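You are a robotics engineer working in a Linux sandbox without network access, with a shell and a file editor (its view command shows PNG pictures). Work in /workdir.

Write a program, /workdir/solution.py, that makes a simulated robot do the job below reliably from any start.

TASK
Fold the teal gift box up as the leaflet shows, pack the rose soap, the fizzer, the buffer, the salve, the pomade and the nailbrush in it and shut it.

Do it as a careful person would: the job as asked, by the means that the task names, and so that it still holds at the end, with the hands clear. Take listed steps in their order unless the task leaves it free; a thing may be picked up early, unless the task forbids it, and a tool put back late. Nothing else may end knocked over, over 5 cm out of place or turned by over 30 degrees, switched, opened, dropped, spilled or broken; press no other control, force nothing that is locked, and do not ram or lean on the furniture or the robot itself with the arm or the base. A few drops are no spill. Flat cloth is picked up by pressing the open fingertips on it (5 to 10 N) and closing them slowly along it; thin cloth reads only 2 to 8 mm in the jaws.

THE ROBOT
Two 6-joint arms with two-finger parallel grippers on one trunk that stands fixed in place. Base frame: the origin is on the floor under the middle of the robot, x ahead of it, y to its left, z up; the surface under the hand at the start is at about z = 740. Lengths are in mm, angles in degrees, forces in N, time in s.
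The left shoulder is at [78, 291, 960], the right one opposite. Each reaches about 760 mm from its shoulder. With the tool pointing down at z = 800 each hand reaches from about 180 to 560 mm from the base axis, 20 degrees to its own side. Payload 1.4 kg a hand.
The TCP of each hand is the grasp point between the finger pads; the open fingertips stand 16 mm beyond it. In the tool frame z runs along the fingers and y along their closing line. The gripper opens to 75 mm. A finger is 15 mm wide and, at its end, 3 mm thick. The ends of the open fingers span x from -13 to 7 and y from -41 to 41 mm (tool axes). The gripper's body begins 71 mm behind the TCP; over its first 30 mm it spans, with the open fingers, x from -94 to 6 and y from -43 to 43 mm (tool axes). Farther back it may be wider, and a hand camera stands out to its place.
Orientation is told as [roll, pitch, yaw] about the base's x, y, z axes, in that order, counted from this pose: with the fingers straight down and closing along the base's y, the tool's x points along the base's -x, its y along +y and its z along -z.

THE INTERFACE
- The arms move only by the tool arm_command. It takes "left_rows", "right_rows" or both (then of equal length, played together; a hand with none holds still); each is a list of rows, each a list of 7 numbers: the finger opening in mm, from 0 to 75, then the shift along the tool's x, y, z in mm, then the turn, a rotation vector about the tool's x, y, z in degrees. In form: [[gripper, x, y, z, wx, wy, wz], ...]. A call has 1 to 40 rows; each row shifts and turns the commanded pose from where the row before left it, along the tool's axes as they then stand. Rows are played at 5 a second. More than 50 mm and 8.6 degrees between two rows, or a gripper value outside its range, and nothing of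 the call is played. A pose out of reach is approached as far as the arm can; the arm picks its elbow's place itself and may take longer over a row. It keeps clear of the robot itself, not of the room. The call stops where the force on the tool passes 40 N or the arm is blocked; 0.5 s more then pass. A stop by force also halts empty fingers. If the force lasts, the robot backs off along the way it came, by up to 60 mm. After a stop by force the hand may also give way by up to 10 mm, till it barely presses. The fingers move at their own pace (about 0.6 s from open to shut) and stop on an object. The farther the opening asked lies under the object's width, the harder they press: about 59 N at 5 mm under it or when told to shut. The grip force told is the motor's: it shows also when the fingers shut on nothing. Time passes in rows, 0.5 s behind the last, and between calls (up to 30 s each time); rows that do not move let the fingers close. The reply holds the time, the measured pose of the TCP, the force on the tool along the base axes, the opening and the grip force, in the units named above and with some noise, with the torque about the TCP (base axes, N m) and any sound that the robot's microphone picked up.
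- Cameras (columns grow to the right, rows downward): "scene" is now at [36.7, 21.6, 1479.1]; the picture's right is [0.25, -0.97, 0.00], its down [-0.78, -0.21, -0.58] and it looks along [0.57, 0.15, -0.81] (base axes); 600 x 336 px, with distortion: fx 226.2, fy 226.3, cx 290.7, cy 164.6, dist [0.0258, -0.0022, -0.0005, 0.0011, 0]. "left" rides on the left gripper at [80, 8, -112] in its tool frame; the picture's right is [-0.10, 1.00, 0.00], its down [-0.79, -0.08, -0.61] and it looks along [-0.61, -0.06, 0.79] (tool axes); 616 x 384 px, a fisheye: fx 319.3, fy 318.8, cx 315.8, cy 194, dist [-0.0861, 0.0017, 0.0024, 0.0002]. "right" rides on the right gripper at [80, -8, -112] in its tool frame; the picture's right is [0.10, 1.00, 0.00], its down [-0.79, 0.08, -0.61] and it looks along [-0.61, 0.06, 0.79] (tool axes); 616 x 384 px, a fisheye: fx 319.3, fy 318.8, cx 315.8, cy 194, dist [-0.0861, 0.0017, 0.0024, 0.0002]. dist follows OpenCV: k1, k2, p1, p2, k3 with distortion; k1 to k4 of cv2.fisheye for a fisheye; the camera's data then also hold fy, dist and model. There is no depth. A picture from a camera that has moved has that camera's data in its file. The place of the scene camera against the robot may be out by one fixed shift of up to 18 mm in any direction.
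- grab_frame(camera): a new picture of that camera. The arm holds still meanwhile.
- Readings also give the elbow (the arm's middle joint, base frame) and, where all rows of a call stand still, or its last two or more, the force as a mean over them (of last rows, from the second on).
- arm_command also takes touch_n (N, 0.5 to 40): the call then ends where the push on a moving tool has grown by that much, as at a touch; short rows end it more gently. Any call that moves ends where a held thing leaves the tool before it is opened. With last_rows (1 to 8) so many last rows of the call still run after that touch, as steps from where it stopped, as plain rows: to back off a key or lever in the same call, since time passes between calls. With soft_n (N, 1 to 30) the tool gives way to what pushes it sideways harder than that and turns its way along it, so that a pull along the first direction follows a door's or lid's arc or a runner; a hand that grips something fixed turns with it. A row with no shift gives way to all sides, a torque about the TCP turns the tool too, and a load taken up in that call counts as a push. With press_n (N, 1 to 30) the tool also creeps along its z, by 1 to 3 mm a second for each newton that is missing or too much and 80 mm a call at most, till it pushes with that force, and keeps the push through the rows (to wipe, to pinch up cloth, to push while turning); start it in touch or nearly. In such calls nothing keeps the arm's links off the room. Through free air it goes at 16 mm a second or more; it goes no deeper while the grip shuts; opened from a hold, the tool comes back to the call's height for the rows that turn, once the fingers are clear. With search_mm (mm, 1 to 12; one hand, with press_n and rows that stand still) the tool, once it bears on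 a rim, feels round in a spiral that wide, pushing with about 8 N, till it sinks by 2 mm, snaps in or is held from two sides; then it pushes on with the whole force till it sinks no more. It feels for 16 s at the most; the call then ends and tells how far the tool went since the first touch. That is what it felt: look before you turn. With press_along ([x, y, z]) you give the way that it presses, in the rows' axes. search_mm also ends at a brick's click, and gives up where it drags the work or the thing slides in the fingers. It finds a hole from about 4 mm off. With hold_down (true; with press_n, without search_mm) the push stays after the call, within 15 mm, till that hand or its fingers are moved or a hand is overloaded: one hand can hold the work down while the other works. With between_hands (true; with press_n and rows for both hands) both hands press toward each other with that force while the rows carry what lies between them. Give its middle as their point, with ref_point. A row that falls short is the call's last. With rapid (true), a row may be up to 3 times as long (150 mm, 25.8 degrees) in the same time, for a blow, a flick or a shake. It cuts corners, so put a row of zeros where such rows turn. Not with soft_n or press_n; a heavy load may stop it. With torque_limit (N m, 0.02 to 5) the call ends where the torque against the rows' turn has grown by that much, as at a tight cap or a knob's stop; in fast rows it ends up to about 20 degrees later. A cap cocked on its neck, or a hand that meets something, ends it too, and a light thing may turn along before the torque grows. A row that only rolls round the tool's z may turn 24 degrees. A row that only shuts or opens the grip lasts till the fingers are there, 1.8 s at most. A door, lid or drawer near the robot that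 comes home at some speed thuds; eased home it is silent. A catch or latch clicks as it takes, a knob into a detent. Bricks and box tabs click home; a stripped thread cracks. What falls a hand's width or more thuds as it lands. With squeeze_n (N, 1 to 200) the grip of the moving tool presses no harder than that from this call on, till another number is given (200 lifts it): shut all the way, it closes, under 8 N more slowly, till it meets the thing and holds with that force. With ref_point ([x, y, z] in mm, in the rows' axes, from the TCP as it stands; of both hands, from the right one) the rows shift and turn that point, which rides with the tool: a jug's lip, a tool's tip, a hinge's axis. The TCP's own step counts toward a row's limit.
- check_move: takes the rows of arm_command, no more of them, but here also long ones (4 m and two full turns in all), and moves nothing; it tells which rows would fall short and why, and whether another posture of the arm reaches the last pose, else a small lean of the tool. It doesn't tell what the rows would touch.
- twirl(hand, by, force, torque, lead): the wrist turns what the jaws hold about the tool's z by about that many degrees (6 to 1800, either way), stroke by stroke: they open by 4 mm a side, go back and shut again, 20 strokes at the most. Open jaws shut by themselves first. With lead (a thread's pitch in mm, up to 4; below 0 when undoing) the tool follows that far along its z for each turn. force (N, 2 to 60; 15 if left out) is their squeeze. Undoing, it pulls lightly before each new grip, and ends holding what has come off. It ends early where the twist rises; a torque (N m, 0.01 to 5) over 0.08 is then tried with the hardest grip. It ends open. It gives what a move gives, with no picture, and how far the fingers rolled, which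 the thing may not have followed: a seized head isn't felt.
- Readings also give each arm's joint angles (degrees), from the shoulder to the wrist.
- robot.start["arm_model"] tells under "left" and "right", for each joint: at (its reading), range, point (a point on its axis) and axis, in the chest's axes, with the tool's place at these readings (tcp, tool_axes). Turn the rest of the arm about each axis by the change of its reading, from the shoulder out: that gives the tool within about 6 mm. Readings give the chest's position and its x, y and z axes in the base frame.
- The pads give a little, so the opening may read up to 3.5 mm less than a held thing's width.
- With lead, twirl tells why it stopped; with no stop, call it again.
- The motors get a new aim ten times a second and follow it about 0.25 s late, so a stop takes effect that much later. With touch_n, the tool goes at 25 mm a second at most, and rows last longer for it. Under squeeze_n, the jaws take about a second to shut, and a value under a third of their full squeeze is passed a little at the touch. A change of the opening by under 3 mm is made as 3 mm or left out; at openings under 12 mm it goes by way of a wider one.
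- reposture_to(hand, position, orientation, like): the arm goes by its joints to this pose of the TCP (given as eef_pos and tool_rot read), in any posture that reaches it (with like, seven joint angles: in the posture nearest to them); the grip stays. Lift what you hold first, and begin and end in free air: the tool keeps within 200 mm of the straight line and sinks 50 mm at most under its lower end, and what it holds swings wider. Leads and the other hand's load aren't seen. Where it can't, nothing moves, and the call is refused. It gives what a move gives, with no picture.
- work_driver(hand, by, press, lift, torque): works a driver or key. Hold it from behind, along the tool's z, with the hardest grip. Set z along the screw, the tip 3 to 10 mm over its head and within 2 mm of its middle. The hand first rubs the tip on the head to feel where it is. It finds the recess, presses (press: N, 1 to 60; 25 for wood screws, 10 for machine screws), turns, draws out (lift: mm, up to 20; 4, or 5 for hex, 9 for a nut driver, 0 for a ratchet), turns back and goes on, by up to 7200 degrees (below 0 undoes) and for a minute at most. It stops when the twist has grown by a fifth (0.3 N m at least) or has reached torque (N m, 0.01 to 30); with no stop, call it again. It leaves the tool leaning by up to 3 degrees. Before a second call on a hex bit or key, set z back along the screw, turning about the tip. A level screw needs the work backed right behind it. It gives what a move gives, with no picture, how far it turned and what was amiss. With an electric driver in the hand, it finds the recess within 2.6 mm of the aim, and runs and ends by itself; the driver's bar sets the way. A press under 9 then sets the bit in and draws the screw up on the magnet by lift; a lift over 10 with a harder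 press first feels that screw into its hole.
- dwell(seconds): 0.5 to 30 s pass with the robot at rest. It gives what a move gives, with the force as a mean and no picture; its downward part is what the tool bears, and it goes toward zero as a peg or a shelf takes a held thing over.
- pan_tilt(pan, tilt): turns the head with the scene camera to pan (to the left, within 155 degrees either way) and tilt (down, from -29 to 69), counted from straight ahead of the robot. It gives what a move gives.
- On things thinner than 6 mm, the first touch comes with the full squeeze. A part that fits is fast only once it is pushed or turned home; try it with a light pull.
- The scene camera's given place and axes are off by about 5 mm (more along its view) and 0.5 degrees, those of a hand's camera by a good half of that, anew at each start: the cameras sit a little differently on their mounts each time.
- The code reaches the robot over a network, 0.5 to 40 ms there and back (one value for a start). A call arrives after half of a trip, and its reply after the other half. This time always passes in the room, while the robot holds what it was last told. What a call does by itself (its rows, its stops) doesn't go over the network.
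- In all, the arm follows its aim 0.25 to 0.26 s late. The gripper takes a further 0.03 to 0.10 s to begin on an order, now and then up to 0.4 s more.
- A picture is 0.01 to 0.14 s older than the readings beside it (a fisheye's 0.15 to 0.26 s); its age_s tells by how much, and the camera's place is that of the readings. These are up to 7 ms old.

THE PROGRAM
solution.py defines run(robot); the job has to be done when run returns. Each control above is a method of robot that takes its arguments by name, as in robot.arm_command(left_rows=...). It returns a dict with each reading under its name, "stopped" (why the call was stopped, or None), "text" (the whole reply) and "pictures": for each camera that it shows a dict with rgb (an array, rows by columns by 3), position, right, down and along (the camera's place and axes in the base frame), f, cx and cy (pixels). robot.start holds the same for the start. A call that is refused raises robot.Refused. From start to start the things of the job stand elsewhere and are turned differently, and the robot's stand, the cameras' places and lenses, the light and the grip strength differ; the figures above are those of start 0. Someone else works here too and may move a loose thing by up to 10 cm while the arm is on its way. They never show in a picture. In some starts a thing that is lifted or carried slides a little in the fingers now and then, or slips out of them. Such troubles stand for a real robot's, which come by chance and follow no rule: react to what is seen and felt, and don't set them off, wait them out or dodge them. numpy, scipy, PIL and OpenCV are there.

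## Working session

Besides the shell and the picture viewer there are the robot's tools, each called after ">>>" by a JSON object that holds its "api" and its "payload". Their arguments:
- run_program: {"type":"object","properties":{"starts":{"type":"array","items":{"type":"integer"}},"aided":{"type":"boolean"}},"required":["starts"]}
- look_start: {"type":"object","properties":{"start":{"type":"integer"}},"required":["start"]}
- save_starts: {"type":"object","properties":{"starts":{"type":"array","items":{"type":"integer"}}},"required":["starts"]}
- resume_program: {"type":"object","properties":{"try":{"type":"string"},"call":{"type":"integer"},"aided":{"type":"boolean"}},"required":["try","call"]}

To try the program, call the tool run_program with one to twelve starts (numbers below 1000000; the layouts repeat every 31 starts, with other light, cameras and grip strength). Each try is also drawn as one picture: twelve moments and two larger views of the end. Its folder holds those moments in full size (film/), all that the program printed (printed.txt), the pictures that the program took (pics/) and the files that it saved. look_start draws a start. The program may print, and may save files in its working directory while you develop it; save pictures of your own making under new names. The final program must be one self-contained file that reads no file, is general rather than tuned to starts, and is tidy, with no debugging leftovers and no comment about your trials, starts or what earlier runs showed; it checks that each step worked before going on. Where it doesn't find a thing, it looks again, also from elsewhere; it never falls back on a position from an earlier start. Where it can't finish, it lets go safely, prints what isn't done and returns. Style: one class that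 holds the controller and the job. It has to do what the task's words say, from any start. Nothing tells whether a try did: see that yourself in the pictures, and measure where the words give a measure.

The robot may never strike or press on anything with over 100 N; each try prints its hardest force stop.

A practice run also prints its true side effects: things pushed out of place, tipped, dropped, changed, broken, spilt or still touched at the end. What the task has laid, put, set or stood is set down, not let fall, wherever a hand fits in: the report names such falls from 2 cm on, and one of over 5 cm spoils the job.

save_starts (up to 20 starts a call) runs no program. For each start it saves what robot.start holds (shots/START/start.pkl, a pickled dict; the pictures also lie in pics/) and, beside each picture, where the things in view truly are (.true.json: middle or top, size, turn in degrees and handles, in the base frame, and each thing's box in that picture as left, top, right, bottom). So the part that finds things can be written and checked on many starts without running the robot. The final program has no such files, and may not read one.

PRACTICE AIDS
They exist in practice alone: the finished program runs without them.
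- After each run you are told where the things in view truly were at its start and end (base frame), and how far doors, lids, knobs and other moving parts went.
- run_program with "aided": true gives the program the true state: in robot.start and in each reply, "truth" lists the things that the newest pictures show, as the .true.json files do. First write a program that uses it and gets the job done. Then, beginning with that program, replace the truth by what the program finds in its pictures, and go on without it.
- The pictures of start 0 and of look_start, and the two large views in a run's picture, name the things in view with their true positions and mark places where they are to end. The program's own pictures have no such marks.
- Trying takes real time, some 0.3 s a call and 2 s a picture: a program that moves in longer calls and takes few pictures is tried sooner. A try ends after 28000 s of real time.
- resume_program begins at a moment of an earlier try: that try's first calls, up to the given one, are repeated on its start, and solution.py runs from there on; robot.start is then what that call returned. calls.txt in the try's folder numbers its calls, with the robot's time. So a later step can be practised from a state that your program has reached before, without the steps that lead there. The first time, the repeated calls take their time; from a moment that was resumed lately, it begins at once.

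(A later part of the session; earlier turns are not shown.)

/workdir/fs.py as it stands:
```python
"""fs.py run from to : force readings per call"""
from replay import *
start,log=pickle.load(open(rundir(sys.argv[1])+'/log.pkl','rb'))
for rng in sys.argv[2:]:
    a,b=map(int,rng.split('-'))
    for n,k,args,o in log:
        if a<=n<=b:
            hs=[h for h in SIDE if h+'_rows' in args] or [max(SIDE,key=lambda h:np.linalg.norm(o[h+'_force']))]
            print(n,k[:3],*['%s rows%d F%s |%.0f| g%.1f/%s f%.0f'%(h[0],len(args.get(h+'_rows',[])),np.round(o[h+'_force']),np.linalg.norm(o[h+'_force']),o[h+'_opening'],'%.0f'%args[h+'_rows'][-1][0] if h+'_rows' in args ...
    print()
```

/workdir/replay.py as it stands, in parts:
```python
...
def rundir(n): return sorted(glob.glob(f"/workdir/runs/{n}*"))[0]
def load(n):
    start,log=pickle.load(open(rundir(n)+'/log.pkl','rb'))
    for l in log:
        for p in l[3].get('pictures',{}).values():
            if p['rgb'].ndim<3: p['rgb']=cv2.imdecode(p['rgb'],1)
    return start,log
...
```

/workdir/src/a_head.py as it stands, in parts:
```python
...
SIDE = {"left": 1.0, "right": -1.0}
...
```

```bash
cd /workdir && for s in 128 134 141 144 147 148 150 154 135 152 129 124; do echo == $s; grep -E "MISHAP" runs/091_start$s/trace.txt | head -5 | sed -e 's/the force on the tool passed its limit//' | cut -c1-230; done
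```

```text
== 128
 MISHAP 331 stopped in row 3 (right hand):  at 42 N (the reading [('fold', 1297), ('pinch', 1238), ('bend_over', 1273), ('heed', 742)]
 MISHAP 509 stopped in row 2 (right hand):  at 40 N (the reading [('fold', 1297), ('pinch', 1238), ('bend_over', 1273), ('heed', 742)]
 MISHAP 611 the inner wall does not lie flat [('fold_front', 1476), ('roll_in', 1431)]
 MISHAP 722 the tabs do not click home [('fold_front', 1477), ('lock_tabs', 1460)]
== 134
 MISHAP 242 stopped in row 1 (right hand):  at 40 N (the reading [('fold', 1297), ('pinch', 1238), ('pry', 1256), ('heed', 742)]
== 141
 MISHAP 528 stopped in row 15 (right hand): the arm was blocked (arm near the robot's body); the comma [('fold_ear', 1331), ('add_reach', 862), ('add_line', 717), ('heed', 742)]
 MISHAP 829 stopped in row 5 (left hand):  at 40 N (the readings [('fold_lid_edges', 1525), ('fold', 1297), ('pinch', 1245), ('heed', 742)]
 MISHAP 1138 the rose soap is not held [('fetch', 1865), ('take', 2144), ('take', 1826), ('check_hold', 1832)]
== 144
 MISHAP 682 the tabs do not click home [('fold_front', 1477), ('lock_tabs', 1460)]
== 147
 MISHAP 151 the buffer is not where it was [('set_aside', 1915), ('fetch', 1859), ('inspect', 2136), ('inspect', 1749)]
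 MISHAP 264 stopped in row 1 (right hand):  at 40 N (the reading [('fold', 1297), ('pinch', 1238), ('pry', 1256), ('heed', 742)]
 MISHAP 656 the tabs do not click home [('fold_front', 1477), ('lock_tabs', 1460)]
== 148
 MISHAP 613 the tabs do not click home [('fold_front', 1477), ('lock_tabs', 1460)]
 MISHAP 1054 the nailbrush is not held [('pack', 1979), ('pack_item', 1964), ('check_hold', 1832)]
== 150
 MISHAP 107 the pomade is not held [('fetch', 1865), ('take', 2144), ('take', 1828), ('check_hold', 1832)]
== 154
 MISHAP 249 stopped in row 13 (right hand):  at 43 N (the readin [('fold_side_wall', 1310), ('fold', 1297), ('pinch', 1237), ('heed', 742)]
 MISHAP 578 stopped in row 2 (right hand):  at 41 N (the reading [('fold', 1297), ('pinch', 1238), ('bend_over', 1273), ('heed', 742)]
== 135
 MISHAP 689 stopped in row 7 (left hand):  at 41 N (the readings [('fold', 1297), ('pinch', 1238), ('pry', 1260), ('heed', 742)]
== 152
 MISHAP 266 stopped in row 6 (left hand):  at 40 N (the readings [('fold', 1297), ('pinch', 1238), ('pry', 1260), ('heed', 742)]
 MISHAP 574 stopped in row 5 (left hand):  at 80 N (the readings [('fold', 1297), ('pinch', 1238), ('pry', 1260), ('heed', 742)]
 MISHAP 593 the box cannot be found [('find_box', 2121), ('find_box', 1000)]
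 MISHAP 607 the box cannot be found [('find_box', 2121), ('find_box', 1000)]
 MISHAP 621 the box cannot be found [('find_box', 2121), ('find_box', 1000)]
== 129
 MISHAP 972 the rose soap is not where it was [('pack_item', 1960), ('fetch', 1859), ('inspect', 2136), ('inspect', 1749)]
 MISHAP 1109 the box is not where it was [('shut', 1691), ('look', 2114), ('look', 1021)]
== 124
 MISHAP 861 the buffer is not held [('fetch', 1865), ('take', 2144), ('take', 1826), ('check_hold', 1832)]
```

```bash
cd /workdir && python3 fs.py 091_start152 553-581; cat src/z_dev.py; ls runs/091_start152/film; grep -E "^ *5(6[5-9]|7[0-9]) " runs/091_start152/calls.txt | cut -c1-200
```

```text
553 dwe l rows0 F[-1.  2.  1.] |2| g74.5/ f0 


import pickle, os, sys, time, traceback
np.set_printoptions(precision=1, suppress=True, linewidth=200)
TRUE = {'left side':'near wall','right side':'far wall','wall top':'rim','lid flap':'flap','left lid wing':'near wing','right lid wing':'far wing'}
QUIET=False
class Spy:
    def __init__(s, r, n): s.r=r; s.start=r.start; s.Refused=r.Refused; s.n=n; s.log=[]; s.seen={}; s.new={}; s.things={}
    def __getattr__(s, k):
        def f(**a):
            o=getattr(s.r,k)(**a); s.n+=1; s.log.append((s.n,k,a,{**o,'pictures':{c:{**p,'rgb':cv2.imencode('.jpg',np.uint8(p['rgb']),[1,97,cv2.IMWRITE_JPEG_SAMPLING_FACTOR,cv2.IMWRITE_JPEG_SAMPLING_FACTOR_444])[1]} for c,p in o['pictures'].items()} if k=='grab_frame' else {}}))
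            ex=[l for l in o['text'].split('\n') if not l.startswith(('time','left_','right_','chest','head','left joints','right joints'))]
            if k=='arm_command' and 'left the tool' in o['text']: print('L',end='')
            elif k in('arm_command','dwell') and [l for l in ex if not l.startswith('stops so far')]: print('  !!',s.n,' | '.join(ex)[:260])
            for t in o.get('truth',[]):
                n=t['name'][14:]; n=TRUE.get(n,n).replace('left','near').replace('right','far')
                if 'now' in t and abs(s.seen.get(n,0)-t['now'])>1.4: s.seen[n]=t['now']; s.new[n]='%.0f'%t['now']
                if 'teal' not in t['name'] and 'centre' in t: s.things[t['name']]=t
                if t['name']=='teal gift box':
                    b=np.array([*t['centre'][:2],t['yaw'],t['tilt']])
                    if abs(b-s.seen.get('box',0)).max()>1.5: s.seen['box']=b; s.new['box']='%g,%g,y%g,t%g'%tuple(b)
            return o
        return f
    def news(s):
        o=' '.join(f'{k}={v}' for k,v in s.new.items()); s.new={}; return o
class Dev(BoxPacker):
    def force(self, hand):
        """The push at the tool's working point, from how far each joint trails its command."""
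        arm = self.arms[hand]
        q = self.joints(hand) + arm.bend
        p, R, places, axes = forward_kinematics(hand, q)
        levers = np.cross(axes, p + R @ arm.point - places) / 1000
        lag = np.degrees(levers) / (JOINT_STIFFNESS * JOINT_FRICTION)[:, None]
        return np.linalg.pinv(lag) @ ((inverse_kinematics(hand, *arm.command) - q) / JOINT_FRICTION)

    def play(s, **o):
        hs=[h for h,a in s.arms.items() if a.queue]
        try: super().play(**o)
        finally:
            f=sys._getframe(1)
            while f.f_code.co_name in('move','reach','hover','lift','settle'): f=f.f_back
            for h in hs:
                a=s.arms[h]
                if not QUIET and a.box is not None and f.f_code.co_name not in('park','feel_command','calibrate_arm','slide_blank'):
                    B=a.box[:3,:3].T; r=lambda v:' '.join('%.0f'%x for x in v)
                    if 'roll' in f.f_locals and f.f_code.co_name in('bend_over','pry'):
                        e=B@(s.pose(h,a.point)[0]-s.pose(h,a.point,a.goal)[0]); print('[%.0f g%.0f f%.0f e%s %s]'%(f.f_locals['roll'],s.opening(h),s.reading[h+'_finger_force'],r(e),' '.join(v for k,v in s.robot.new.items() if k!='box')),end=''); s.robot.new={k:v for k,v in s.robot.new.items() if k=='box'}; continue
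                    if f.f_code.co_name in('pinch','pry','bend_over','fold'): continue
                    print(' .',s.robot.n,f.f_code.co_name+('%.0f'%f.f_locals['now'] if 'now' in f.f_locals else ''),h[0],'at',r(s.in_box(h)),'e',r(B@(s.pose(h,a.point)[0]-s.pose(h,a.point,a.goal)[0])),'F',r(B@s.force(h)),'g%.0f/%.0f f%.0f'%(s.opening(h),a.opening,s.reading[h+'_finger_force']),s.robot.news())
    def scan_creases(s,*a):
        s.fit=BoxPacker.scan_creases(*a); return s.fit
    def let_go(s):
        s.mishap(sys.exc_info()[1]); super().let_go()
    def look(s,h,*c,**k):
        s.fit=None; keep(s,str(s.robot.n))
        try: return super().look(h,*c,**k)
        finally:
            f=s.fit
            if f and not QUIET: print(' look',s.robot.n,h[0],'q%.2f'%f.quality,*['%s~%.0f'%(n,f.angles[n])+'(%.0f)'%s.robot.seen.get(n,0) for n in c],s.robot.news())
            elif f and QUIET==1.5 and (c or f.quality<.8): print('',*['%.0f(%.0f)'%(f.angles[n],s.robot.seen.get(n,0)) for n in c],end='' if f.quality>.8 else '@%dq%.2f'%(s.robot.n,f.quality))
    def find_box(s,*a,**k):
        keep(s,str(s.robot.n))
        try: super().find_box(*a,**k); s.off=s.box[:2,3]-s.robot.seen.get('box',s.box[:2,3])[:2]
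        finally: print(' F%.0f,%.0f/%.0f'%(*s.box[:2,3],np.degrees(np.arctan2(s.box[1,0],s.box[0,0])))+('' if s.fit.quality>.85 else '@%dq%.2f'%(s.robot.n,s.fit.quality)),end='')
    def miss(s,i):
        t=s.robot.things.get(i.name)
        if not t: return '%s@%.0f,%.0f/%.0f'%(i.name[:3],*i.spot,i.yaw)
        m=90 if i.length==i.width else 180
        return '%s%+.0f%+.0f'%(i.name[:3],*(i.spot-t['centre'][:2]-s.off))+('' if i.round else '/%.0f'%((i.yaw-t['yaw']+m/2)%m-m/2))+(' TILT%d'%t['tilt'] if t['tilt']>5 else '')
    off=0
    def mishap(s,e): print('\n MISHAP',s.robot.n,str(e)[:90],[(f.name,f.lineno) for f in traceback.extract_tb(e.__traceback__)[1:] if f.name not in('play','reach','move')][-4:]); MISHAPS.append((s.robot.n,[f.name for f in traceback.extract_tb(e.__traceback__) if f.name not in('play','reach','move','look','grip')][-1]+': '+re.sub(r'stopped in row.*limit','force',str(e))[:24]))
    def find_items(s):
        keep(s,str(s.robot.n)); m=super().find_items()
        print(' items',s.robot.n,'edge%.0f'%s.table.edge,*[s.miss(i) if i not in m else i.name+' MISSING' for i in s.items if not i.packed])
        return m
    def inspect(s,h,i):
        keep(s,str(s.robot.n))
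        try: super().inspect(h,i)
        finally:
            if QUIET is not True: print(' [%d %s %.2f'%(s.robot.n,h[0],LAST[0]),s.miss(i),end=']')
    def touch_down(s,h,*a):
        z=super().touch_down(h,*a)
        if QUIET is not True: print(' z%+.0f'%z,end='')
        return z
    def take(s,h,i,p):
        try: super().take(h,i,p)
        finally:
            if QUIET is not True: print(' p%.0f g%.0f/%d f%.0f'%(np.degrees(np.arcsin(-p.take.R[2,0])),s.opening(h),p.span,s.reading[h+'_finger_force']),end='')
    def give(s,*a):
        try: super().give(*a)
        finally:
            if QUIET is not True: print()
    def rake(s,h,i): print(' RAKE',i.name,i.spot); super().rake(h,i)
    def calibrate_arm(s,h):
        ok=super().calibrate_arm(h); s.misfit=LSQ[0]; print(' cal',ok,(len(s.misfit)-21)//6,'%.1f'%np.mean(s.misfit**2),s.arms[h].cal[[3,6]],end=''); return ok
marks={}; MISHAPS=[]
LAST=[0]; fit_item0=fit_item
def fit_item(*a):
    r=fit_item0(*a); LAST[0]=r[0]; return r
LSQ=[np.zeros(21)]; lsq0=least_squares
def least_squares(*a,**k):
    r=lsq0(*a,**k); LSQ[0]=r.fun; return r
NAMES='calibrate clear_table far_wall near_wall ears inner front lid_edges back_wall pack shut'.split()
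def keep(d,name): marks[name]=pickle.dumps({**{k:v for k,v in d.__dict__.items() if k not in('robot','fit','misfit')},'n':d.robot.n,'items':[SimpleNamespace(**vars(i)) for i in d.items]})
def restore(d,st):
    for h,a in st.pop('arms',{}).items(): d.arms[h].__dict__.update(a.__dict__)
    if 'items' in st:
        for i,o in zip(d.items,st.pop('items')):
            i.__dict__.update({k:v for k,v in vars(o).items() if k in('spot','yaw','packed','seat')})
            if i.packed and not hasattr(i,'seat'): i.seat=place(np.linalg.inv(st['box']),[*i.spot,TABLE])
    d.__dict__.update(st)
def run(robot):
    import contextlib
    if 'mock' in vars(type(robot)) or SHOW: return run0(robot)
    with open('trace.txt','w') as f, contextlib.redirect_stdout(f): run0(robot)
    print(*END,'; '.join('%d %s'%m for m in MISHAPS[:8]))
END=[]; SHOW=False; STATES=[]
def run0(robot):
    global STATE,STEPS
    if STATES: STATE,STEPS=min(STATES,key=lambda e:abs(pickle.loads(e[0])['reading']['time']-robot.start['time'])+abs(np.subtract(pickle.loads(e[0])['reading']['left_eef_pos'],robot.start['left_eef_pos'])).sum())
    st=pickle.loads(STATE) if STATE else {'n':0}
    spy=Spy(robot,st.pop('n')); d=Dev(spy); restore(d,st)
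    try:
        S=dict(zip(NAMES,[f for _,f in d.steps()])); names=STEPS or list(S)
        if names[-1].endswith('+'): names=names[:-1]+list(S)[list(S).index(names[-1][:-1]):]
        for name in names:
            print('\n==',name,spy.n,end='')
            keep(d,name)
            r=(d.attempt(name,S[name]) if RETRY else S[name]()) if name in S else getattr(d,name)() if hasattr(d,name) else globals()[name](d)
            assert r is not False,'gave up'
        keep(d,'end'); print('== end',spy.n); END.append('DONE')
    except Exception as e:
        END.append('FAILED in %s %d %r'%(name,spy.n,e)); print('\nFAILED',spy.n,repr(e),[(f.name,f.lineno) for f in traceback.extract_tb(e.__traceback__)[1:]])
    print('mishaps',MISHAPS)
    print('last',{k:(round(v) if k!='box' else v) for k,v in spy.seen.items()})
    if 'mock' not in vars(type(robot)): pickle.dump(marks,open('marks.pkl','wb')); pickle.dump((robot.start,spy.log),open('log.pkl','wb'))
00_0s.png
01_92s.png
02_333s.png
03_522s.png
04_709s.png
05_1009s.png
06_1214s.png
07_1230s.png
08_1246s.png
09_1267s.png
10_1293s.png
11_1304s.png
565 1168.1 s dwell
566 1168.1 s grab_frame
567 1170.9 s arm_command
568 1174.0 s arm_command
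569 1175.2 s arm_command
570 1176.3 s dwell
571 1177.2 s arm_command
572 1179.8 s arm_command
573 1180.9 s arm_command
574 1182.3 s arm_command
575 1183.1 s arm_command
576 1184.4 s arm_command
577 1185.2 s arm_command
578 1186.7 s arm_command
579 1188.5 s arm_commandTraceback (most recent call last):
  File "/workdir/fs.py", line 8, in <module>
    hs=[h for h in SIDE if h+'_rows' in args] or [max(SIDE,key=lambda h:np.linalg.norm(o[h+'_force']))]
                                                  ~~~^^^^^^^^^^^^^^^^^^^^^^^^^^^^^^^^^^^^^^^^^^^^^^^^^
  File "/workdir/fs.py", line 8, in <lambda>
    hs=[h for h in SIDE if h+'_rows' in args] or [max(SIDE,key=lambda h:np.linalg.norm(o[h+'_force']))]
                                                                                       ~^^^^^^^^^^^^
KeyError: 'left_force'
```

```bash
cd /workdir && sed -n 1,150p src/a_head.py
```

```text
"""Fold the teal mailer box, pack the six toiletries in it and shut it.

Lengths are in mm, angles in degrees, forces in N.  The box frame has its origin under
the middle of the box's floor, x away from the robot, y toward the lid and z up.
"""
import re
from contextlib import suppress
from functools import partial
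from itertools import product
from types import SimpleNamespace

import cv2
import numpy as np
from scipy.optimize import least_squares
from scipy.spatial.transform import Rotation

EX, EY, EZ = np.eye(3)
TABLE = 740.0
DECK_X, DECK_Z = 180.0, 893.0  # front edge of the robot's deck
SIDE = {"left": 1.0, "right": -1.0}
SHOULDER = {hand: np.array([60.0, 300.0 * side, 960.0]) for hand, side in SIDE.items()}
OTHER = {"left": "right", "right": "left"}

TIP = np.array([0.0, 0.0, 16.0])  # between the fingertips, in tool axes
PAD = np.array([0.0, 0.0, 8.0])  # where the fingers hold an item
JOINT_LOW = np.array([-148.0, -88.0, 18.0, -88.0, 2.0, -118.0])
JOINT_HIGH = np.array([148.0, 118.0, 150.0, 88.0, 178.0, 118.0])
PARKED = np.array([-45.0, 5.0, 92.0, 75.0, 90.0, 0.0])
JOINT_FRICTION = np.array([0.28, 0.72, 0.55, 0.42, 0.40, 0.45])  # lag it causes
JOINT_STIFFNESS = np.array([80.0, 80.0, 80.0, 10.0, 10.0, 10.0])  # N m / rad
JOINT_GIVE = np.array([0.02, 0.02, 0.03, 0.55, 0.6, 0.6])  # degrees / N m, unseen by the motors
# Arm calibration: joint offsets, base shift, base tilt, sag, camera turn, camera shift.
CAL_MEAN = np.r_[np.zeros(9), 0.0, -1.3, 0.06, 0.05, 0.4, 0.7, np.zeros(6)]
CAL_SPREAD = np.r_[[3.5] * 6, 25, 15, 15, 0.7, 0.7, 0.05, 0.1, 0.3, 0.5, [0.4] * 3, [4.0] * 3]

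# An item's slot is its place in the box, ahead and to the left of the middle.  Its look is how
# it shows against the table from afar: lightness, red less green, blue less green, and strength.
# Its match is how well it stands out at least from near by; the shiny tin mirrors the table.
ITEM_FIELDS = "name", "length", "width", "height", "round", "slot", "look", "match"
ITEMS = [
    ("rose soap", 52, 34, 20, False, (0, -29), (0.19, 0.13, 0.21, 0.30), 0.33),
    ("fizzer", 36, 36, 20, False, (54, -35), (0.12, -0.02, 0.36, 0.32), 0.33),
    ("salve", 36, 36, 18, True, (-54, -35), (0.25, -0.05, 0.11, 0.23), 0.18),
    ("pomade", 42, 42, 19, True, (0, 33), (0.16, -0.15, 0.07, 0.30), 0.33),
    ("buffer", 56, 24, 20, False, (55, 28), (0.02, -0.19, 0.28, 0.31), 0.30),
    ("nailbrush", 60, 28, 13, False, (-55, 27), (-0.34, 0.03, -0.06, 0.17), 0.33),
]
LOOK_SPREAD = np.array([0.08, 0.025, 0.03, 0.04])
MAP = np.dstack(np.mgrid[150:900:2.5, -720:720:2.5])  # x and y of the table map's cells

# Where the box is worked on: its least x, its least distance behind the table's edge, and its y.
STATIONS = {
    "far wall": (372, 52, -44),
    "near wall": (410, 113, -40),
    "ears": (375, 45, -10),
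    "front wall": (380, 80, -10),
    "far wing": (400, 60, -105),
    "near wing": (400, 108, -105),
    "flap": (400, 60, -105),
    "lid": (390, 50, -80),
    "packing": (375, 62, 0),
}

DARK = 22.0  # colours cannot be told below this brightness
CARD = 3.0
GENTLE = 10.0  # squeeze on the items
ASIDE = 42.0  # x at which one hand works the front wall, to leave room for the other
# Ways to grip a flat panel: how much lower than the other the finger at its edge is, and squeeze.
PRIES = [(3.6, 13.0), (4.3, 13.0), (3.8, 22.0), (2.7, 13.0)]
# The lid's edges: the angle that each should rest at, and the most that it is folded by.
LID_EDGES = [("near wing", 93, 170), ("far wing", 93, 170), ("flap", 54, 108)]
LOW = 34.0  # a panel raised by less than this does not slide up a finger
ABOVE = 0.0, 75.0, 65.0, 45.0  # roll, opening, height and offset of a pinch held over its crease


def unit(v):
    v = np.asarray(v, float)
    return v / np.linalg.norm(v, axis=-1, keepdims=True)


def cos(a):
    return np.cos(np.radians(a))


def sin(a):
    return np.sin(np.radians(a))


def turn(vector):
    """Matrix of a rotation vector."""
    return cv2.Rodrigues(np.radians(np.asarray(vector, float)))[0]


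def turn_vector(matrix):
    return Rotation.from_matrix(matrix).as_rotvec(degrees=True)


def tool_axes(along, camera_side):
    """Tool orientation from the way the fingers point and the side its camera is on."""
    z = unit(along)
    x = unit(camera_side - np.dot(camera_side, z) * z)
    return np.column_stack([x, np.cross(z, x), z])


def frame(axes, origin):
    T = np.eye(4)
    T[:3, :3], T[:3, 3] = axes, origin
    return T


def place(T, points):
    return np.asarray(points, float) @ T[:3, :3].T + T[:3, 3]


def inverse_kinematics(hand, p, R):
    """Joint angles of the nominal arm for a TCP pose, None if it is too far."""
    s, x, z = SIDE[hand], R[:, 0], R[:, 2]
    wrist = p - 166.2 * z - 44.0 * x - SHOULDER[hand]
    azimuth = np.arctan2(wrist[1], wrist[0])
    out = np.array([np.cos(azimuth), np.sin(azimuth), 0.0])
    across = np.array([-out[1], out[0], 0.0])
    pitch = np.arctan2(z @ out, z[2]) % (2 * np.pi)
    r = wrist @ out - 73.9 * np.sin(pitch) - 20.0
    h = wrist[2] - 73.9 * np.cos(pitch)
    bend = (r * r + h * h - 264.0**2 - 252.2**2) / (2 * 264.0 * 252.2)
    if abs(bend) > 1:
        return None
    elbow = np.arccos(bend)
    q2 = np.arctan2(r, h) - np.arctan2(252.2 * np.sin(elbow), 264.0 + 252.2 * bend)
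    q3 = elbow + np.radians(13.76)
    lean = np.arcsin(np.clip(z @ across, -1, 1))
    link = out * np.sin(pitch) + EZ * np.cos(pitch)
    x0 = out * np.cos(pitch) - EZ * np.sin(pitch)
    y0 = across * np.cos(lean) - link * np.sin(lean)
    roll = np.arctan2(x @ y0, x @ x0)
    return np.degrees([-s * azimuth, q2, q3, pitch - q2 - q3, np.pi / 2 + s * lean, -s * roll])


def forward_kinematics(hand, q):
    """TCP, tool axes, joint places and joint axes of the nominal arm."""
    s = SIDE[hand]
    out = np.array([cos(q[0]), -s * sin(q[0]), 0.0])
    across = np.array([-out[1], out[0], 0.0])
    pitch = q[1] + q[2] + q[3]
    upper, fore, link, x0 = (
        out * sin(a) + EZ * cos(a) for a in (q[1], q[1] + q[2] - 13.76, pitch, pitch + 90)
    )
    foot = SHOULDER[hand]
    places = np.cumsum([foot, 20.0 * out, 264.0 * upper, 252.2 * fore, 73.9 * link, 0 * out], 0)
    lean = s * (q[4] - 90)
```

```bash
cd /workdir && cat > fs.py <<'EOF'
"""fs.py run from-to : force readings and joints per call"""
from replay import *
start,log=pickle.load(open(rundir(sys.argv[1])+'/log.pkl','rb'))
for rng in sys.argv[2:]:
    a,b=map(int,rng.split('-'))
    for n,k,args,o in log:
        if a<=n<=b and 'left_force' in o:
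            hs=[h for h in SIDE if h+'_rows' in args] or [max(SIDE,key=lambda h:np.linalg.norm(o[h+'_force']))]
            T=[t for t in o.get('truth',[]) if t['name']=='teal gift box']
            print(n,'%.1f'%o['time'],k[:3],*['%s r%d F%s |%.0f| g%.1f/%s f%.0f p%s q%s'%(h[0],len(args.get(h+'_rows',[])),np.round(o[h+'_force']),np.linalg.norm(o[h+'_force']),o[h+'_opening'],'%.0f'%args[h+'_rows'][-1][0] if h+'_rows' in args else '',o[h+'_finger_force'],np.round(o[h+'_eef_pos']),np.round(np.delete(o[h+'_joint angles'],2))) for h in hs],args.get('squeeze_n',''),(o['stopped'] or '')[:20],*['%s y%g t%g'%(t['centre'],t['yaw'],t['tilt']) for t in T])
    print()
EOF
python3 fs.py 091_start152 555-580; python3 - <<'EOF'
from replay import *
start,log=pickle.load(open(rundir('091_start152')+'/log.pkl','rb'))
for n,k,a,o in log:
    if n in(572,573,574): print(n,np.round(a['left_rows'],1),o['text'][-420:])
EOF
```

```text
555 1145.8 arm l r8 F[-0. -0.  0.] |1| g62.6/61 f0 p[407. 172. 760.] q[17. 45. 95. 40. 87. 15.]   [405.0, 9.0, 742.0] y180 t0
556 1148.9 arm l r13 F[ 1. -3. 24.] |24| g62.3/61 f0 p[405. 174. 754.] q[18. 45. 95. 39. 88. 16.]   [405.0, 9.0, 742.0] y180 t0
557 1150.2 arm l r1 F[ 2. -0. 22.] |23| g52.1/31 f14 p[404. 170. 754.] q[18. 45. 95. 40. 88. 16.] 13.0  [405.0, 13.0, 742.0] y180 t0
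558 1151.3 dwe l r0 F[ 0.  1. 23.] |23| g52.1/ f14 p[404. 170. 754.] q[18. 45. 95. 40. 88. 16.]   [405.0, 13.0, 742.0] y180 t0
559 1152.4 arm l r3 F[-3.  3. 21.] |21| g51.8/31 f14 p[404. 168. 757.] q[20. 47. 92. 43. 92. 18.] 13.0  [405.0, 13.0, 742.0] y180 t0
560 1154.2 arm l r6 F[-2.  3. 20.] |21| g51.4/31 f11 p[404. 163. 764.] q[ 25.  49.  88.  49. 104.  24.] 13.0  [405.0, 13.0, 742.0] y180 t0
561 1156.8 arm l r8 F[-2.  4. 21.] |21| g48.6/31 f15 p[401. 155. 769.] q[ 33.  51.  85.  53. 120.  31.] 13.0  [405.0, 13.0, 742.0] y180 t0
562 1159.0 arm l r8 F[-1.  2. 23.] |24| g47.6/31 f8 p[399. 145. 772.] q[ 40.  58.  79.  60. 134.  38.] 13.0  [405.0, 13.0, 742.0] y180 t0
563 1160.9 arm l r7 F[ 0.  4. 22.] |22| g42.3/31 f12 p[396. 140. 772.] q[ 44.  66.  72.  70. 146.  44.] 13.0  [405.0, 12.0, 742.0] y180 t0
564 1167.0 arm l r28 F[ 3. -2. -1.] |4| g74.9/75 f0 p[404. 139. 819.] q[23. 41. 86. 53. 91. 21.]   [405.0, 12.0, 742.0] y180 t0
565 1168.1 dwe l r0 F[ 2. -2. -2.] |4| g74.9/ f0 p[404. 139. 819.] q[23. 41. 86. 53. 91. 21.]   [405.0, 12.0, 742.0] y180 t0
567 1170.9 arm l r9 F[-4.  1.  3.] |5| g57.4/57 f0 p[406. 173. 762.] q[18. 44. 95. 41. 89. 16.]   [405.0, 12.0, 742.0] y180 t0
568 1174.0 arm l r13 F[-0.  1. 22.] |23| g57.4/57 f0 p[406. 175. 755.] q[18. 45. 95. 40. 89. 16.]   [405.0, 12.0, 742.0] y180 t0
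569 1175.2 arm l r1 F[ 2. -1. 22.] |22| g37.8/24 f8 p[406. 166. 754.] q[18. 46. 95. 39. 87. 17.] 24.0  [405.0, 13.0, 742.0] y180 t0
570 1176.3 dwe l r0 F[-2.  1. 22.] |22| g27.3/ f22 p[406. 165. 755.] q[18. 45. 95. 39. 87. 17.]   [406.0, 13.0, 742.0] y180 t0
571 1177.2 arm l r2 F[-7.  3. 21.] |22| g26.9/24 f17 p[405. 162. 757.] q[20. 47. 92. 42. 92. 20.] 15.0  [406.0, 13.0, 742.0] y180 t0
572 1179.8 arm l r6 F[ 1. -1.  2.] |2| g24.1/24 f1 p[404. 154. 764.] q[ 26.  49.  86.  50. 104.  26.] 15.0 stopped in row 6 (le [406.0, 11.0, 742.0] y180 t0
573 1180.9 arm l r3 F[-0. -1. 22.] |22| g24.1/24 f0 p[404. 153. 760.] q[ 26.  50.  87.  49. 104.  26.] r r3 F[ 2.  0. -0.] |2| g0.0/0 f45 p[ 259. -501. 1013.] q[-45.   5.  91.  76.  90.  -0.] 15.0  [406.0, 10.0, 742.0] y180 t0
574 1182.3 arm l r8 F[1. 0. 4.] |4| g24.1/24 f1 p[385. 149. 765.] q[ 29.  50.  86.  53. 106.  27.] 15.0 stopped in row 5 (le [326.0, 24.0, 742.0] y154 t0
575 1183.1 arm r r1 F[ 1. -1. -1.] |1| g0.0/0 f44 p[ 259. -501. 1013.] q[-45.   5.  91.  76.  90.  -0.]   [326.0, 24.0, 742.0] y154 t0
576 1184.4 arm r r4 F[-4.  4. -5.] |7| g0.0/0 f44 p[ 256. -499. 1041.] q[-45.   5.  84.  82.  90.  -0.]   [326.0, 24.0, 742.0] y154 t0
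577 1185.2 arm l r1 F[ 2. -2.  1.] |3| g24.1/24 f1 p[386. 150. 765.] q[ 29.  50.  86.  53. 106.  27.]   [326.0, 24.0, 742.0] y154 t0
578 1186.7 arm l r5 F[ 3. -3.  0.] |4| g70.3/70 f0 p[390. 169. 771.] q[ 27.  47.  90.  50. 107.  24.]   [328.0, 19.0, 742.0] y154 t0
579 1188.5 arm l r6 F[-1.  2. -1.] |2| g70.3/70 f0 p[387. 156. 811.] q[ 28.  44.  86.  59. 106.  26.]   [297.0, 46.0, 721.0] y137 t32
580 1196.2 arm l r36 F[4. 3. 2.] |5| g70.3/70 f0 p[255. 498. 998.] q[-46.   4.  96.  73.  89.  -0.] r r36 F[ 1. -2.  2.] |3| g0.0/0 f44 p[ 260. -500. 1008.] q[-45.   5.  92.  75.  90.   0.]   [285.0, 452.0, 2.0] y-156 t0

572 [[24.4 -0.1 -3.1 -0.9 -1.4 -0.4 -0.2]
 [24.4 -0.2 -3.1 -0.9 -1.4 -0.4 -0.2]
 [24.4 -0.3 -3.2 -0.8 -1.4 -0.4 -0.2]
 [24.4 -0.4 -3.3 -0.7 -1.4 -0.4 -0.2]
 [24.4 -0.4 -3.4 -0.6 -1.3 -0.4 -0.2]
 [24.4 -0.5 -3.4 -0.4 -1.3 -0.5 -0.2]] joint angles: [-44.7, 4.7, 0.0, 91.4, 75.6, 90.3, 0.0]
right_elbow: [90.0, -329.1, 1223.0]
left joints allow a turn about the tool's z of: [150.0, -90.0]
chest position: [-0.0, 0.0, 960.1]
chest axes: [[1.0, 0.0, 0.0], [0.0, 1.0, 0.0], [0.0, 0.0, 1.0]]
head pan, tilt: [0.0, 62.0]
stops so far: 1, the hardest at 40 N
stopped in row 6 (left hand): the held thing left the tool; the commanded pose is now the measured one
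573 [[ 24.4   9.1 -10.8  45.9   0.2   0.8  -1. ]
 [ 24.4   0.6  -0.7   3.    0.    0.1  -0.1]
 [ 24.4   0.    0.    0.   -0.   -0.   -0. ]] ger_force: 44.6
right_joint angles: [-45.2, 4.7, 0.0, 91.4, 75.6, 90.1, -0.4]
right_elbow: [89.1, -330.0, 1222.9]
left joints allow a turn about the tool's z of: [150.0, -90.0]
right joints allow a turn about the tool's z of: [120.0, -120.0]
chest position: [-0.3, -0.1, 960.1]
chest axes: [[1.0, 0.0, 0.0003], [0.0, 1.0, 0.0001], [-0.0003, -0.0001, 1.0]]
head pan, tilt: [0.0, 62.0]
stops so far: 1, the hardest at 40 N
574 [[24.4  0.9 -3.3 -0.6 -1.  -0.7  0. ]
 [24.4  0.9 -2.8 -0.5 -1.2 -0.7  0. ]
 [24.4  0.8 -2.8 -0.4 -1.2 -0.7  0. ]
 [24.4  0.8 -2.9 -0.3 -1.2 -0.7 -0. ]
 [24.4  0.8 -2.9 -0.2 -1.2 -0.7 -0. ]
 [24.4  0.8 -2.9 -0.1 -1.2 -0.7 -0. ]
 [24.4  0.7 -2.9 -0.  -1.2 -0.8 -0.1]
 [24.4  0.7 -2.9  0.  -1.2 -0.8 -0.1]] ght_elbow: [89.1, -330.0, 1222.9]
left joints allow a turn about the tool's z of: [150.0, -90.0]
chest position: [-0.0, 0.0, 960.1]
chest axes: [[1.0, 0.0, 0.0], [0.0, 1.0, 0.0], [0.0, 0.0, 1.0]]
head pan, tilt: [0.0, 62.0]
stops so far: 2, the hardest at 80 N
stopped in row 5 (left hand): the force on the tool passed its limit at 80 N (the readings are from after the stop); the commanded pose is now the measured one
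```

```bash
cd /workdir && python3 fs.py 076_start9 0-0; grep -n "70 N" runs/076_start9/printed.txt | cut -c1-300; grep -B3 "70 N" runs/076_start9/printed.txt | head -8| cut -c1-300
```

```text
23:== inner 577 F369,-3/-0@581q0.75 F432,-12/-1@598q0.80 F416,-11/0@615q0.80 -2(0)  !! 626 stops so far: 1, the hardest at 70 N | stopped in row 2 (right hand): the force on the tool passed its limit at 70 N (the readings are from after the stop); the commanded pose is now the measured one
25: MISHAP 626 stopped in row 2 (right hand): the force on the tool passed its limit at 70 N (the reading [('crease_inner_wall', 1285), ('fold', 1210), ('pinch', 1162), ('pry', 1179)]
26:  !! 631 heard: thud, thud | stops so far: 1, the hardest at 70 N
== far_wall 283 F517,-155/-10 F388,-39/-3 1(0) 25(26) 44(45) 68(68) 70(68) 74(73)
== near_wall 371 F393,-38/-3 F464,-39/-2 F451,-40/-1 -0(0) 14(16) 24(26)LL 49(52) 69(70) 74(75)
== ears 481 F449,-41/-2 F380,-8/-0 -0(0)LL 77(76) -1(0)L 75(75) 0(0)LL 77(78) 0(0)LL 76(76)@572q0.73
== inner 577 F369,-3/-0@581q0.75 F432,-12/-1@598q0.80 F416,-11/0@615q0.80 -2(0)  !! 626 stops so far: 1, the hardest at 70 N | stopped in row 2 (right hand): the force on the tool passed its limit at 70 N (the readings are from after the stop); the commanded pose is now the measured one

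 MISHAP 626 stopped in row 2 (right hand): the force on the tool passed its limit at 70 N (the reading [('crease_inner_wall', 1285), ('fold', 1210), ('pinch', 1162), ('pry', 1179)]
  !! 631 heard: thud, thud | stops so far: 1, the hardest at 70 NTraceback (most recent call last):
  File "/workdir/fs.py", line 3, in <module>
    start,log=pickle.load(open(rundir(sys.argv[1])+'/log.pkl','rb'))
                          ~~~~^^^^^^^^^^^^^^^^^^^^^^^^^^^^^^^^^^^^^
FileNotFoundError: [Errno 2] No such file or directory: '/workdir/runs/076_start9/log.pkl'
```

```bash
cd /workdir && cat > jumps.py <<'EOF'
"""jumps.py prefix... : force stops and sudden box moves"""
import glob,pickle,sys,re,numpy as np
from types import SimpleNamespace
for pre in sys.argv[1:]:
  for d in sorted(glob.glob(f'runs/{pre}*')):
    try: start,log=pickle.load(open(d+'/log.pkl','rb'))
    except FileNotFoundError: continue
    tr=open(d+'/trace.txt').read()
    steps=[(int(n),s) for s,n in re.findall(r'== (\w+) (\d+)',tr)]
    edge=float((re.findall(r'edge(\d+)',tr) or [0])[0])
    last=None; out=[]
    for n,k,a,o in log:
        T=[t for t in o.get('truth',[]) if t['name']=='teal gift box']
        if not T: continue
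        b=np.array([*T[0]['centre'][:2],T[0]['yaw']])
        m=re.search(r'limit at (\d+) N',o.get('stopped') or '')
        if m and last is not None:
            dd=b-last; dd[2]=(dd[2]+180)%360-180
            out.append('%d %s %sN in%.0f d%s'%(n,max(s for s in steps if s[0]<=n)[1],m[1],last[0]-edge,dd.astype(int)))
        last=b
    if out: print(d[5:],'L%d'%(int(d.split('start')[1])%31),'edge',edge,' | '.join(out))
EOF
python3 jumps.py 087 088 089 091; sed -n 185,260p src/a_head.py
```

```text
088_start13 L13 edge 212.0 292 far_wall 40N in162 d[-8 -2 -1] | 408 near_wall 40N in198 d[1 0 0]
088_start16 L16 edge 288.0 264 far_wall 40N in77 d[-2  1 -1]
088_start18 L18 edge 340.0 822 lid_edges 40N in110 d[ 3 -2  1]
088_start27 L27 edge 228.0 411 near_wall 40N in176 d[ 0 -1  0]
088_start29 L29 edge 210.0 430 near_wall 40N in184 d[-4 -2  0] | 466 near_wall 55N in189 d[ 6  5 -1] | 532 near_wall 40N in192 d[ 4  3 -1] | 600 near_wall 40N in190 d[2 3 0]
091_start128 L4 edge 220.0 331 near_wall 42N in178 d[12  8  0] | 509 inner 40N in175 d[3 4 0]
091_start134 L10 edge 282.0 242 far_wall 40N in70 d[0 0 0]
091_start135 L11 edge 230.0 689 lid_edges 41N in163 d[2 0 1]
091_start141 L17 edge 280.0 829 lid_edges 40N in110 d[0 0 0]
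091_start147 L23 edge 210.0 264 far_wall 40N in147 d[0 0 0]
091_start152 L28 edge 325.0 266 far_wall 40N in56 d[-1  0  0] | 574 inner 80N in81 d[-80  14 -26]
091_start154 L30 edge 212.0 249 far_wall 43N in163 d[-1  0  0] | 578 inner 41N in198 d[2 1 1]

def joint_margin(q):
    return -99.0 if q is None else min((q - JOINT_LOW).min(), (JOINT_HIGH - q).min())


def arm_spheres(hand, q, cal, opening):
    """Rows of x, y, z, radius that cover fingers, gripper, camera and arm."""
    s = SIDE[hand]
    spheres = []
    for back in (3, 10, 18, 27, 38, 52, 70):
        radius = 2.5 + 0.15 * back
        for x in np.linspace(9 - radius, radius - 5 - 0.69 * back, 2 if back < 15 else 4):
            y = opening / 2 + radius - 1
            spheres += [(x, y, 16 - back, radius), (x, -y, 16 - back, radius)]
    for y in np.linspace(-1, 1, 11) * (opening / 2 + 18):
        spheres += [(0, y, -70, 8), (-86, y, -66, 8)]
    spheres += [(x, y, -86, 17) for x in (-79, -56, -32, -9) for y in (-28, 0, 28)]
    spheres += [(-44, 0, z, 32) for z in (-112, -138, -164)]
    spheres += [(x, 8 * s, -127, 9) for x in range(0, 72, 12)] + [(88, 8 * s, -122, 22)]
    spheres = np.array(spheres, float)
    p, R, places = true_pose(hand, q, cal)
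    spheres[:, :3] = spheres[:, :3] @ R.T + p
    motor = s * forward_kinematics(hand, q)[3][4]
    links = [(*(places[4] + 50 * motor), 38), (*((places[3] + places[4]) / 2 + 30 * motor), 30)]
    links += [(*c, 40) for c in np.linspace(places[3], places[2], 8)]
    links += [(*c, 50) for c in np.linspace(places[2], places[1], 6)]
    return np.vstack([spheres, links])


def make_panels():
    """The flat blank: each panel's parent, crease, outward direction, length and outline."""

    def mirrored(points):
        return [(-x, y) for x, y in points[::-1]]

    def panel(parent, crease, outward, outline):
        outline = np.array(outline, float)
        return SimpleNamespace(
            parent=parent,
            crease=np.array([*crease, CARD / 2]),
            outward=np.array([*outward, 0.0]),
            length=((outline - crease) @ outward).max(),
            outline=outline,
        )

    middle = {
        "floor": (None, 0.0, 1, [(96.5, -81.6), (96.5, 81.6)]),
        "front wall": ("floor", -81.6, -1, [(97.7, -130.7), (97.7, -81.6)]),
        "rim": ("front wall", -130.7, -1, [(94, -137.3), (94, -130.7)]),
        "inner wall": ("rim", -137.3, -1, [(91, -183.3), (94, -137.3)]),
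        "back wall": ("floor", 81.6, 1, [(95.5, 81.6), (95.5, 130.6)]),
        "lid": ("back wall", 130.6, 1, [(92, 130.6), (92, 283.7)]),
        "flap": ("lid", 283.7, 1, [(87, 283.7), (75, 324.7)]),
    }
    panels = {
        name: panel(parent, (0, y), (0, way), half + mirrored(half))
        for name, (parent, y, way, half) in middle.items()
    }
    wall = [(96.5, -78), (145.6, -78), (145.6, 78), (96.5, 78)]
    front_ear = [(99, -78), (99, -137.5), (133, -137.5), (144, -119), (144, -78)]
    back_ear = [(99, 78), (144, 78), (144, 117), (133, 134.5), (99, 134.5)]
    wing = [(92, 137.5), (100, 139.5), (108, 144), (117.5, 154.5), (133, 181), (133, 261)]
    for side, s, shape in (("near", -1, mirrored), ("far", 1, list)):
        name = side + " wall"
        panels[name] = panel("floor", (96.5 * s, 0), (s, 0), shape(wall))
        panels[side + " front ear"] = panel(name, (121 * s, -78), (0, -1), shape(front_ear))
        panels[side + " back ear"] = panel(name, (121 * s, 78), (0, 1), shape(back_ear))
        panels[side + " wing"] = panel("lid", (92 * s, 221), (s, 0), shape(wing + [(92, 276.5)]))
    return panels


PANELS = make_panels()
CREASES = list(PANELS)[1:]
EARS = [name for name in CREASES if name.endswith(" ear")]
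TRAY = ["front wall", "rim", "inner wall", "near wall", "far wall"]
TRAY += ["near front ear", "far front ear"]  # the panels that the tabs lock square
```

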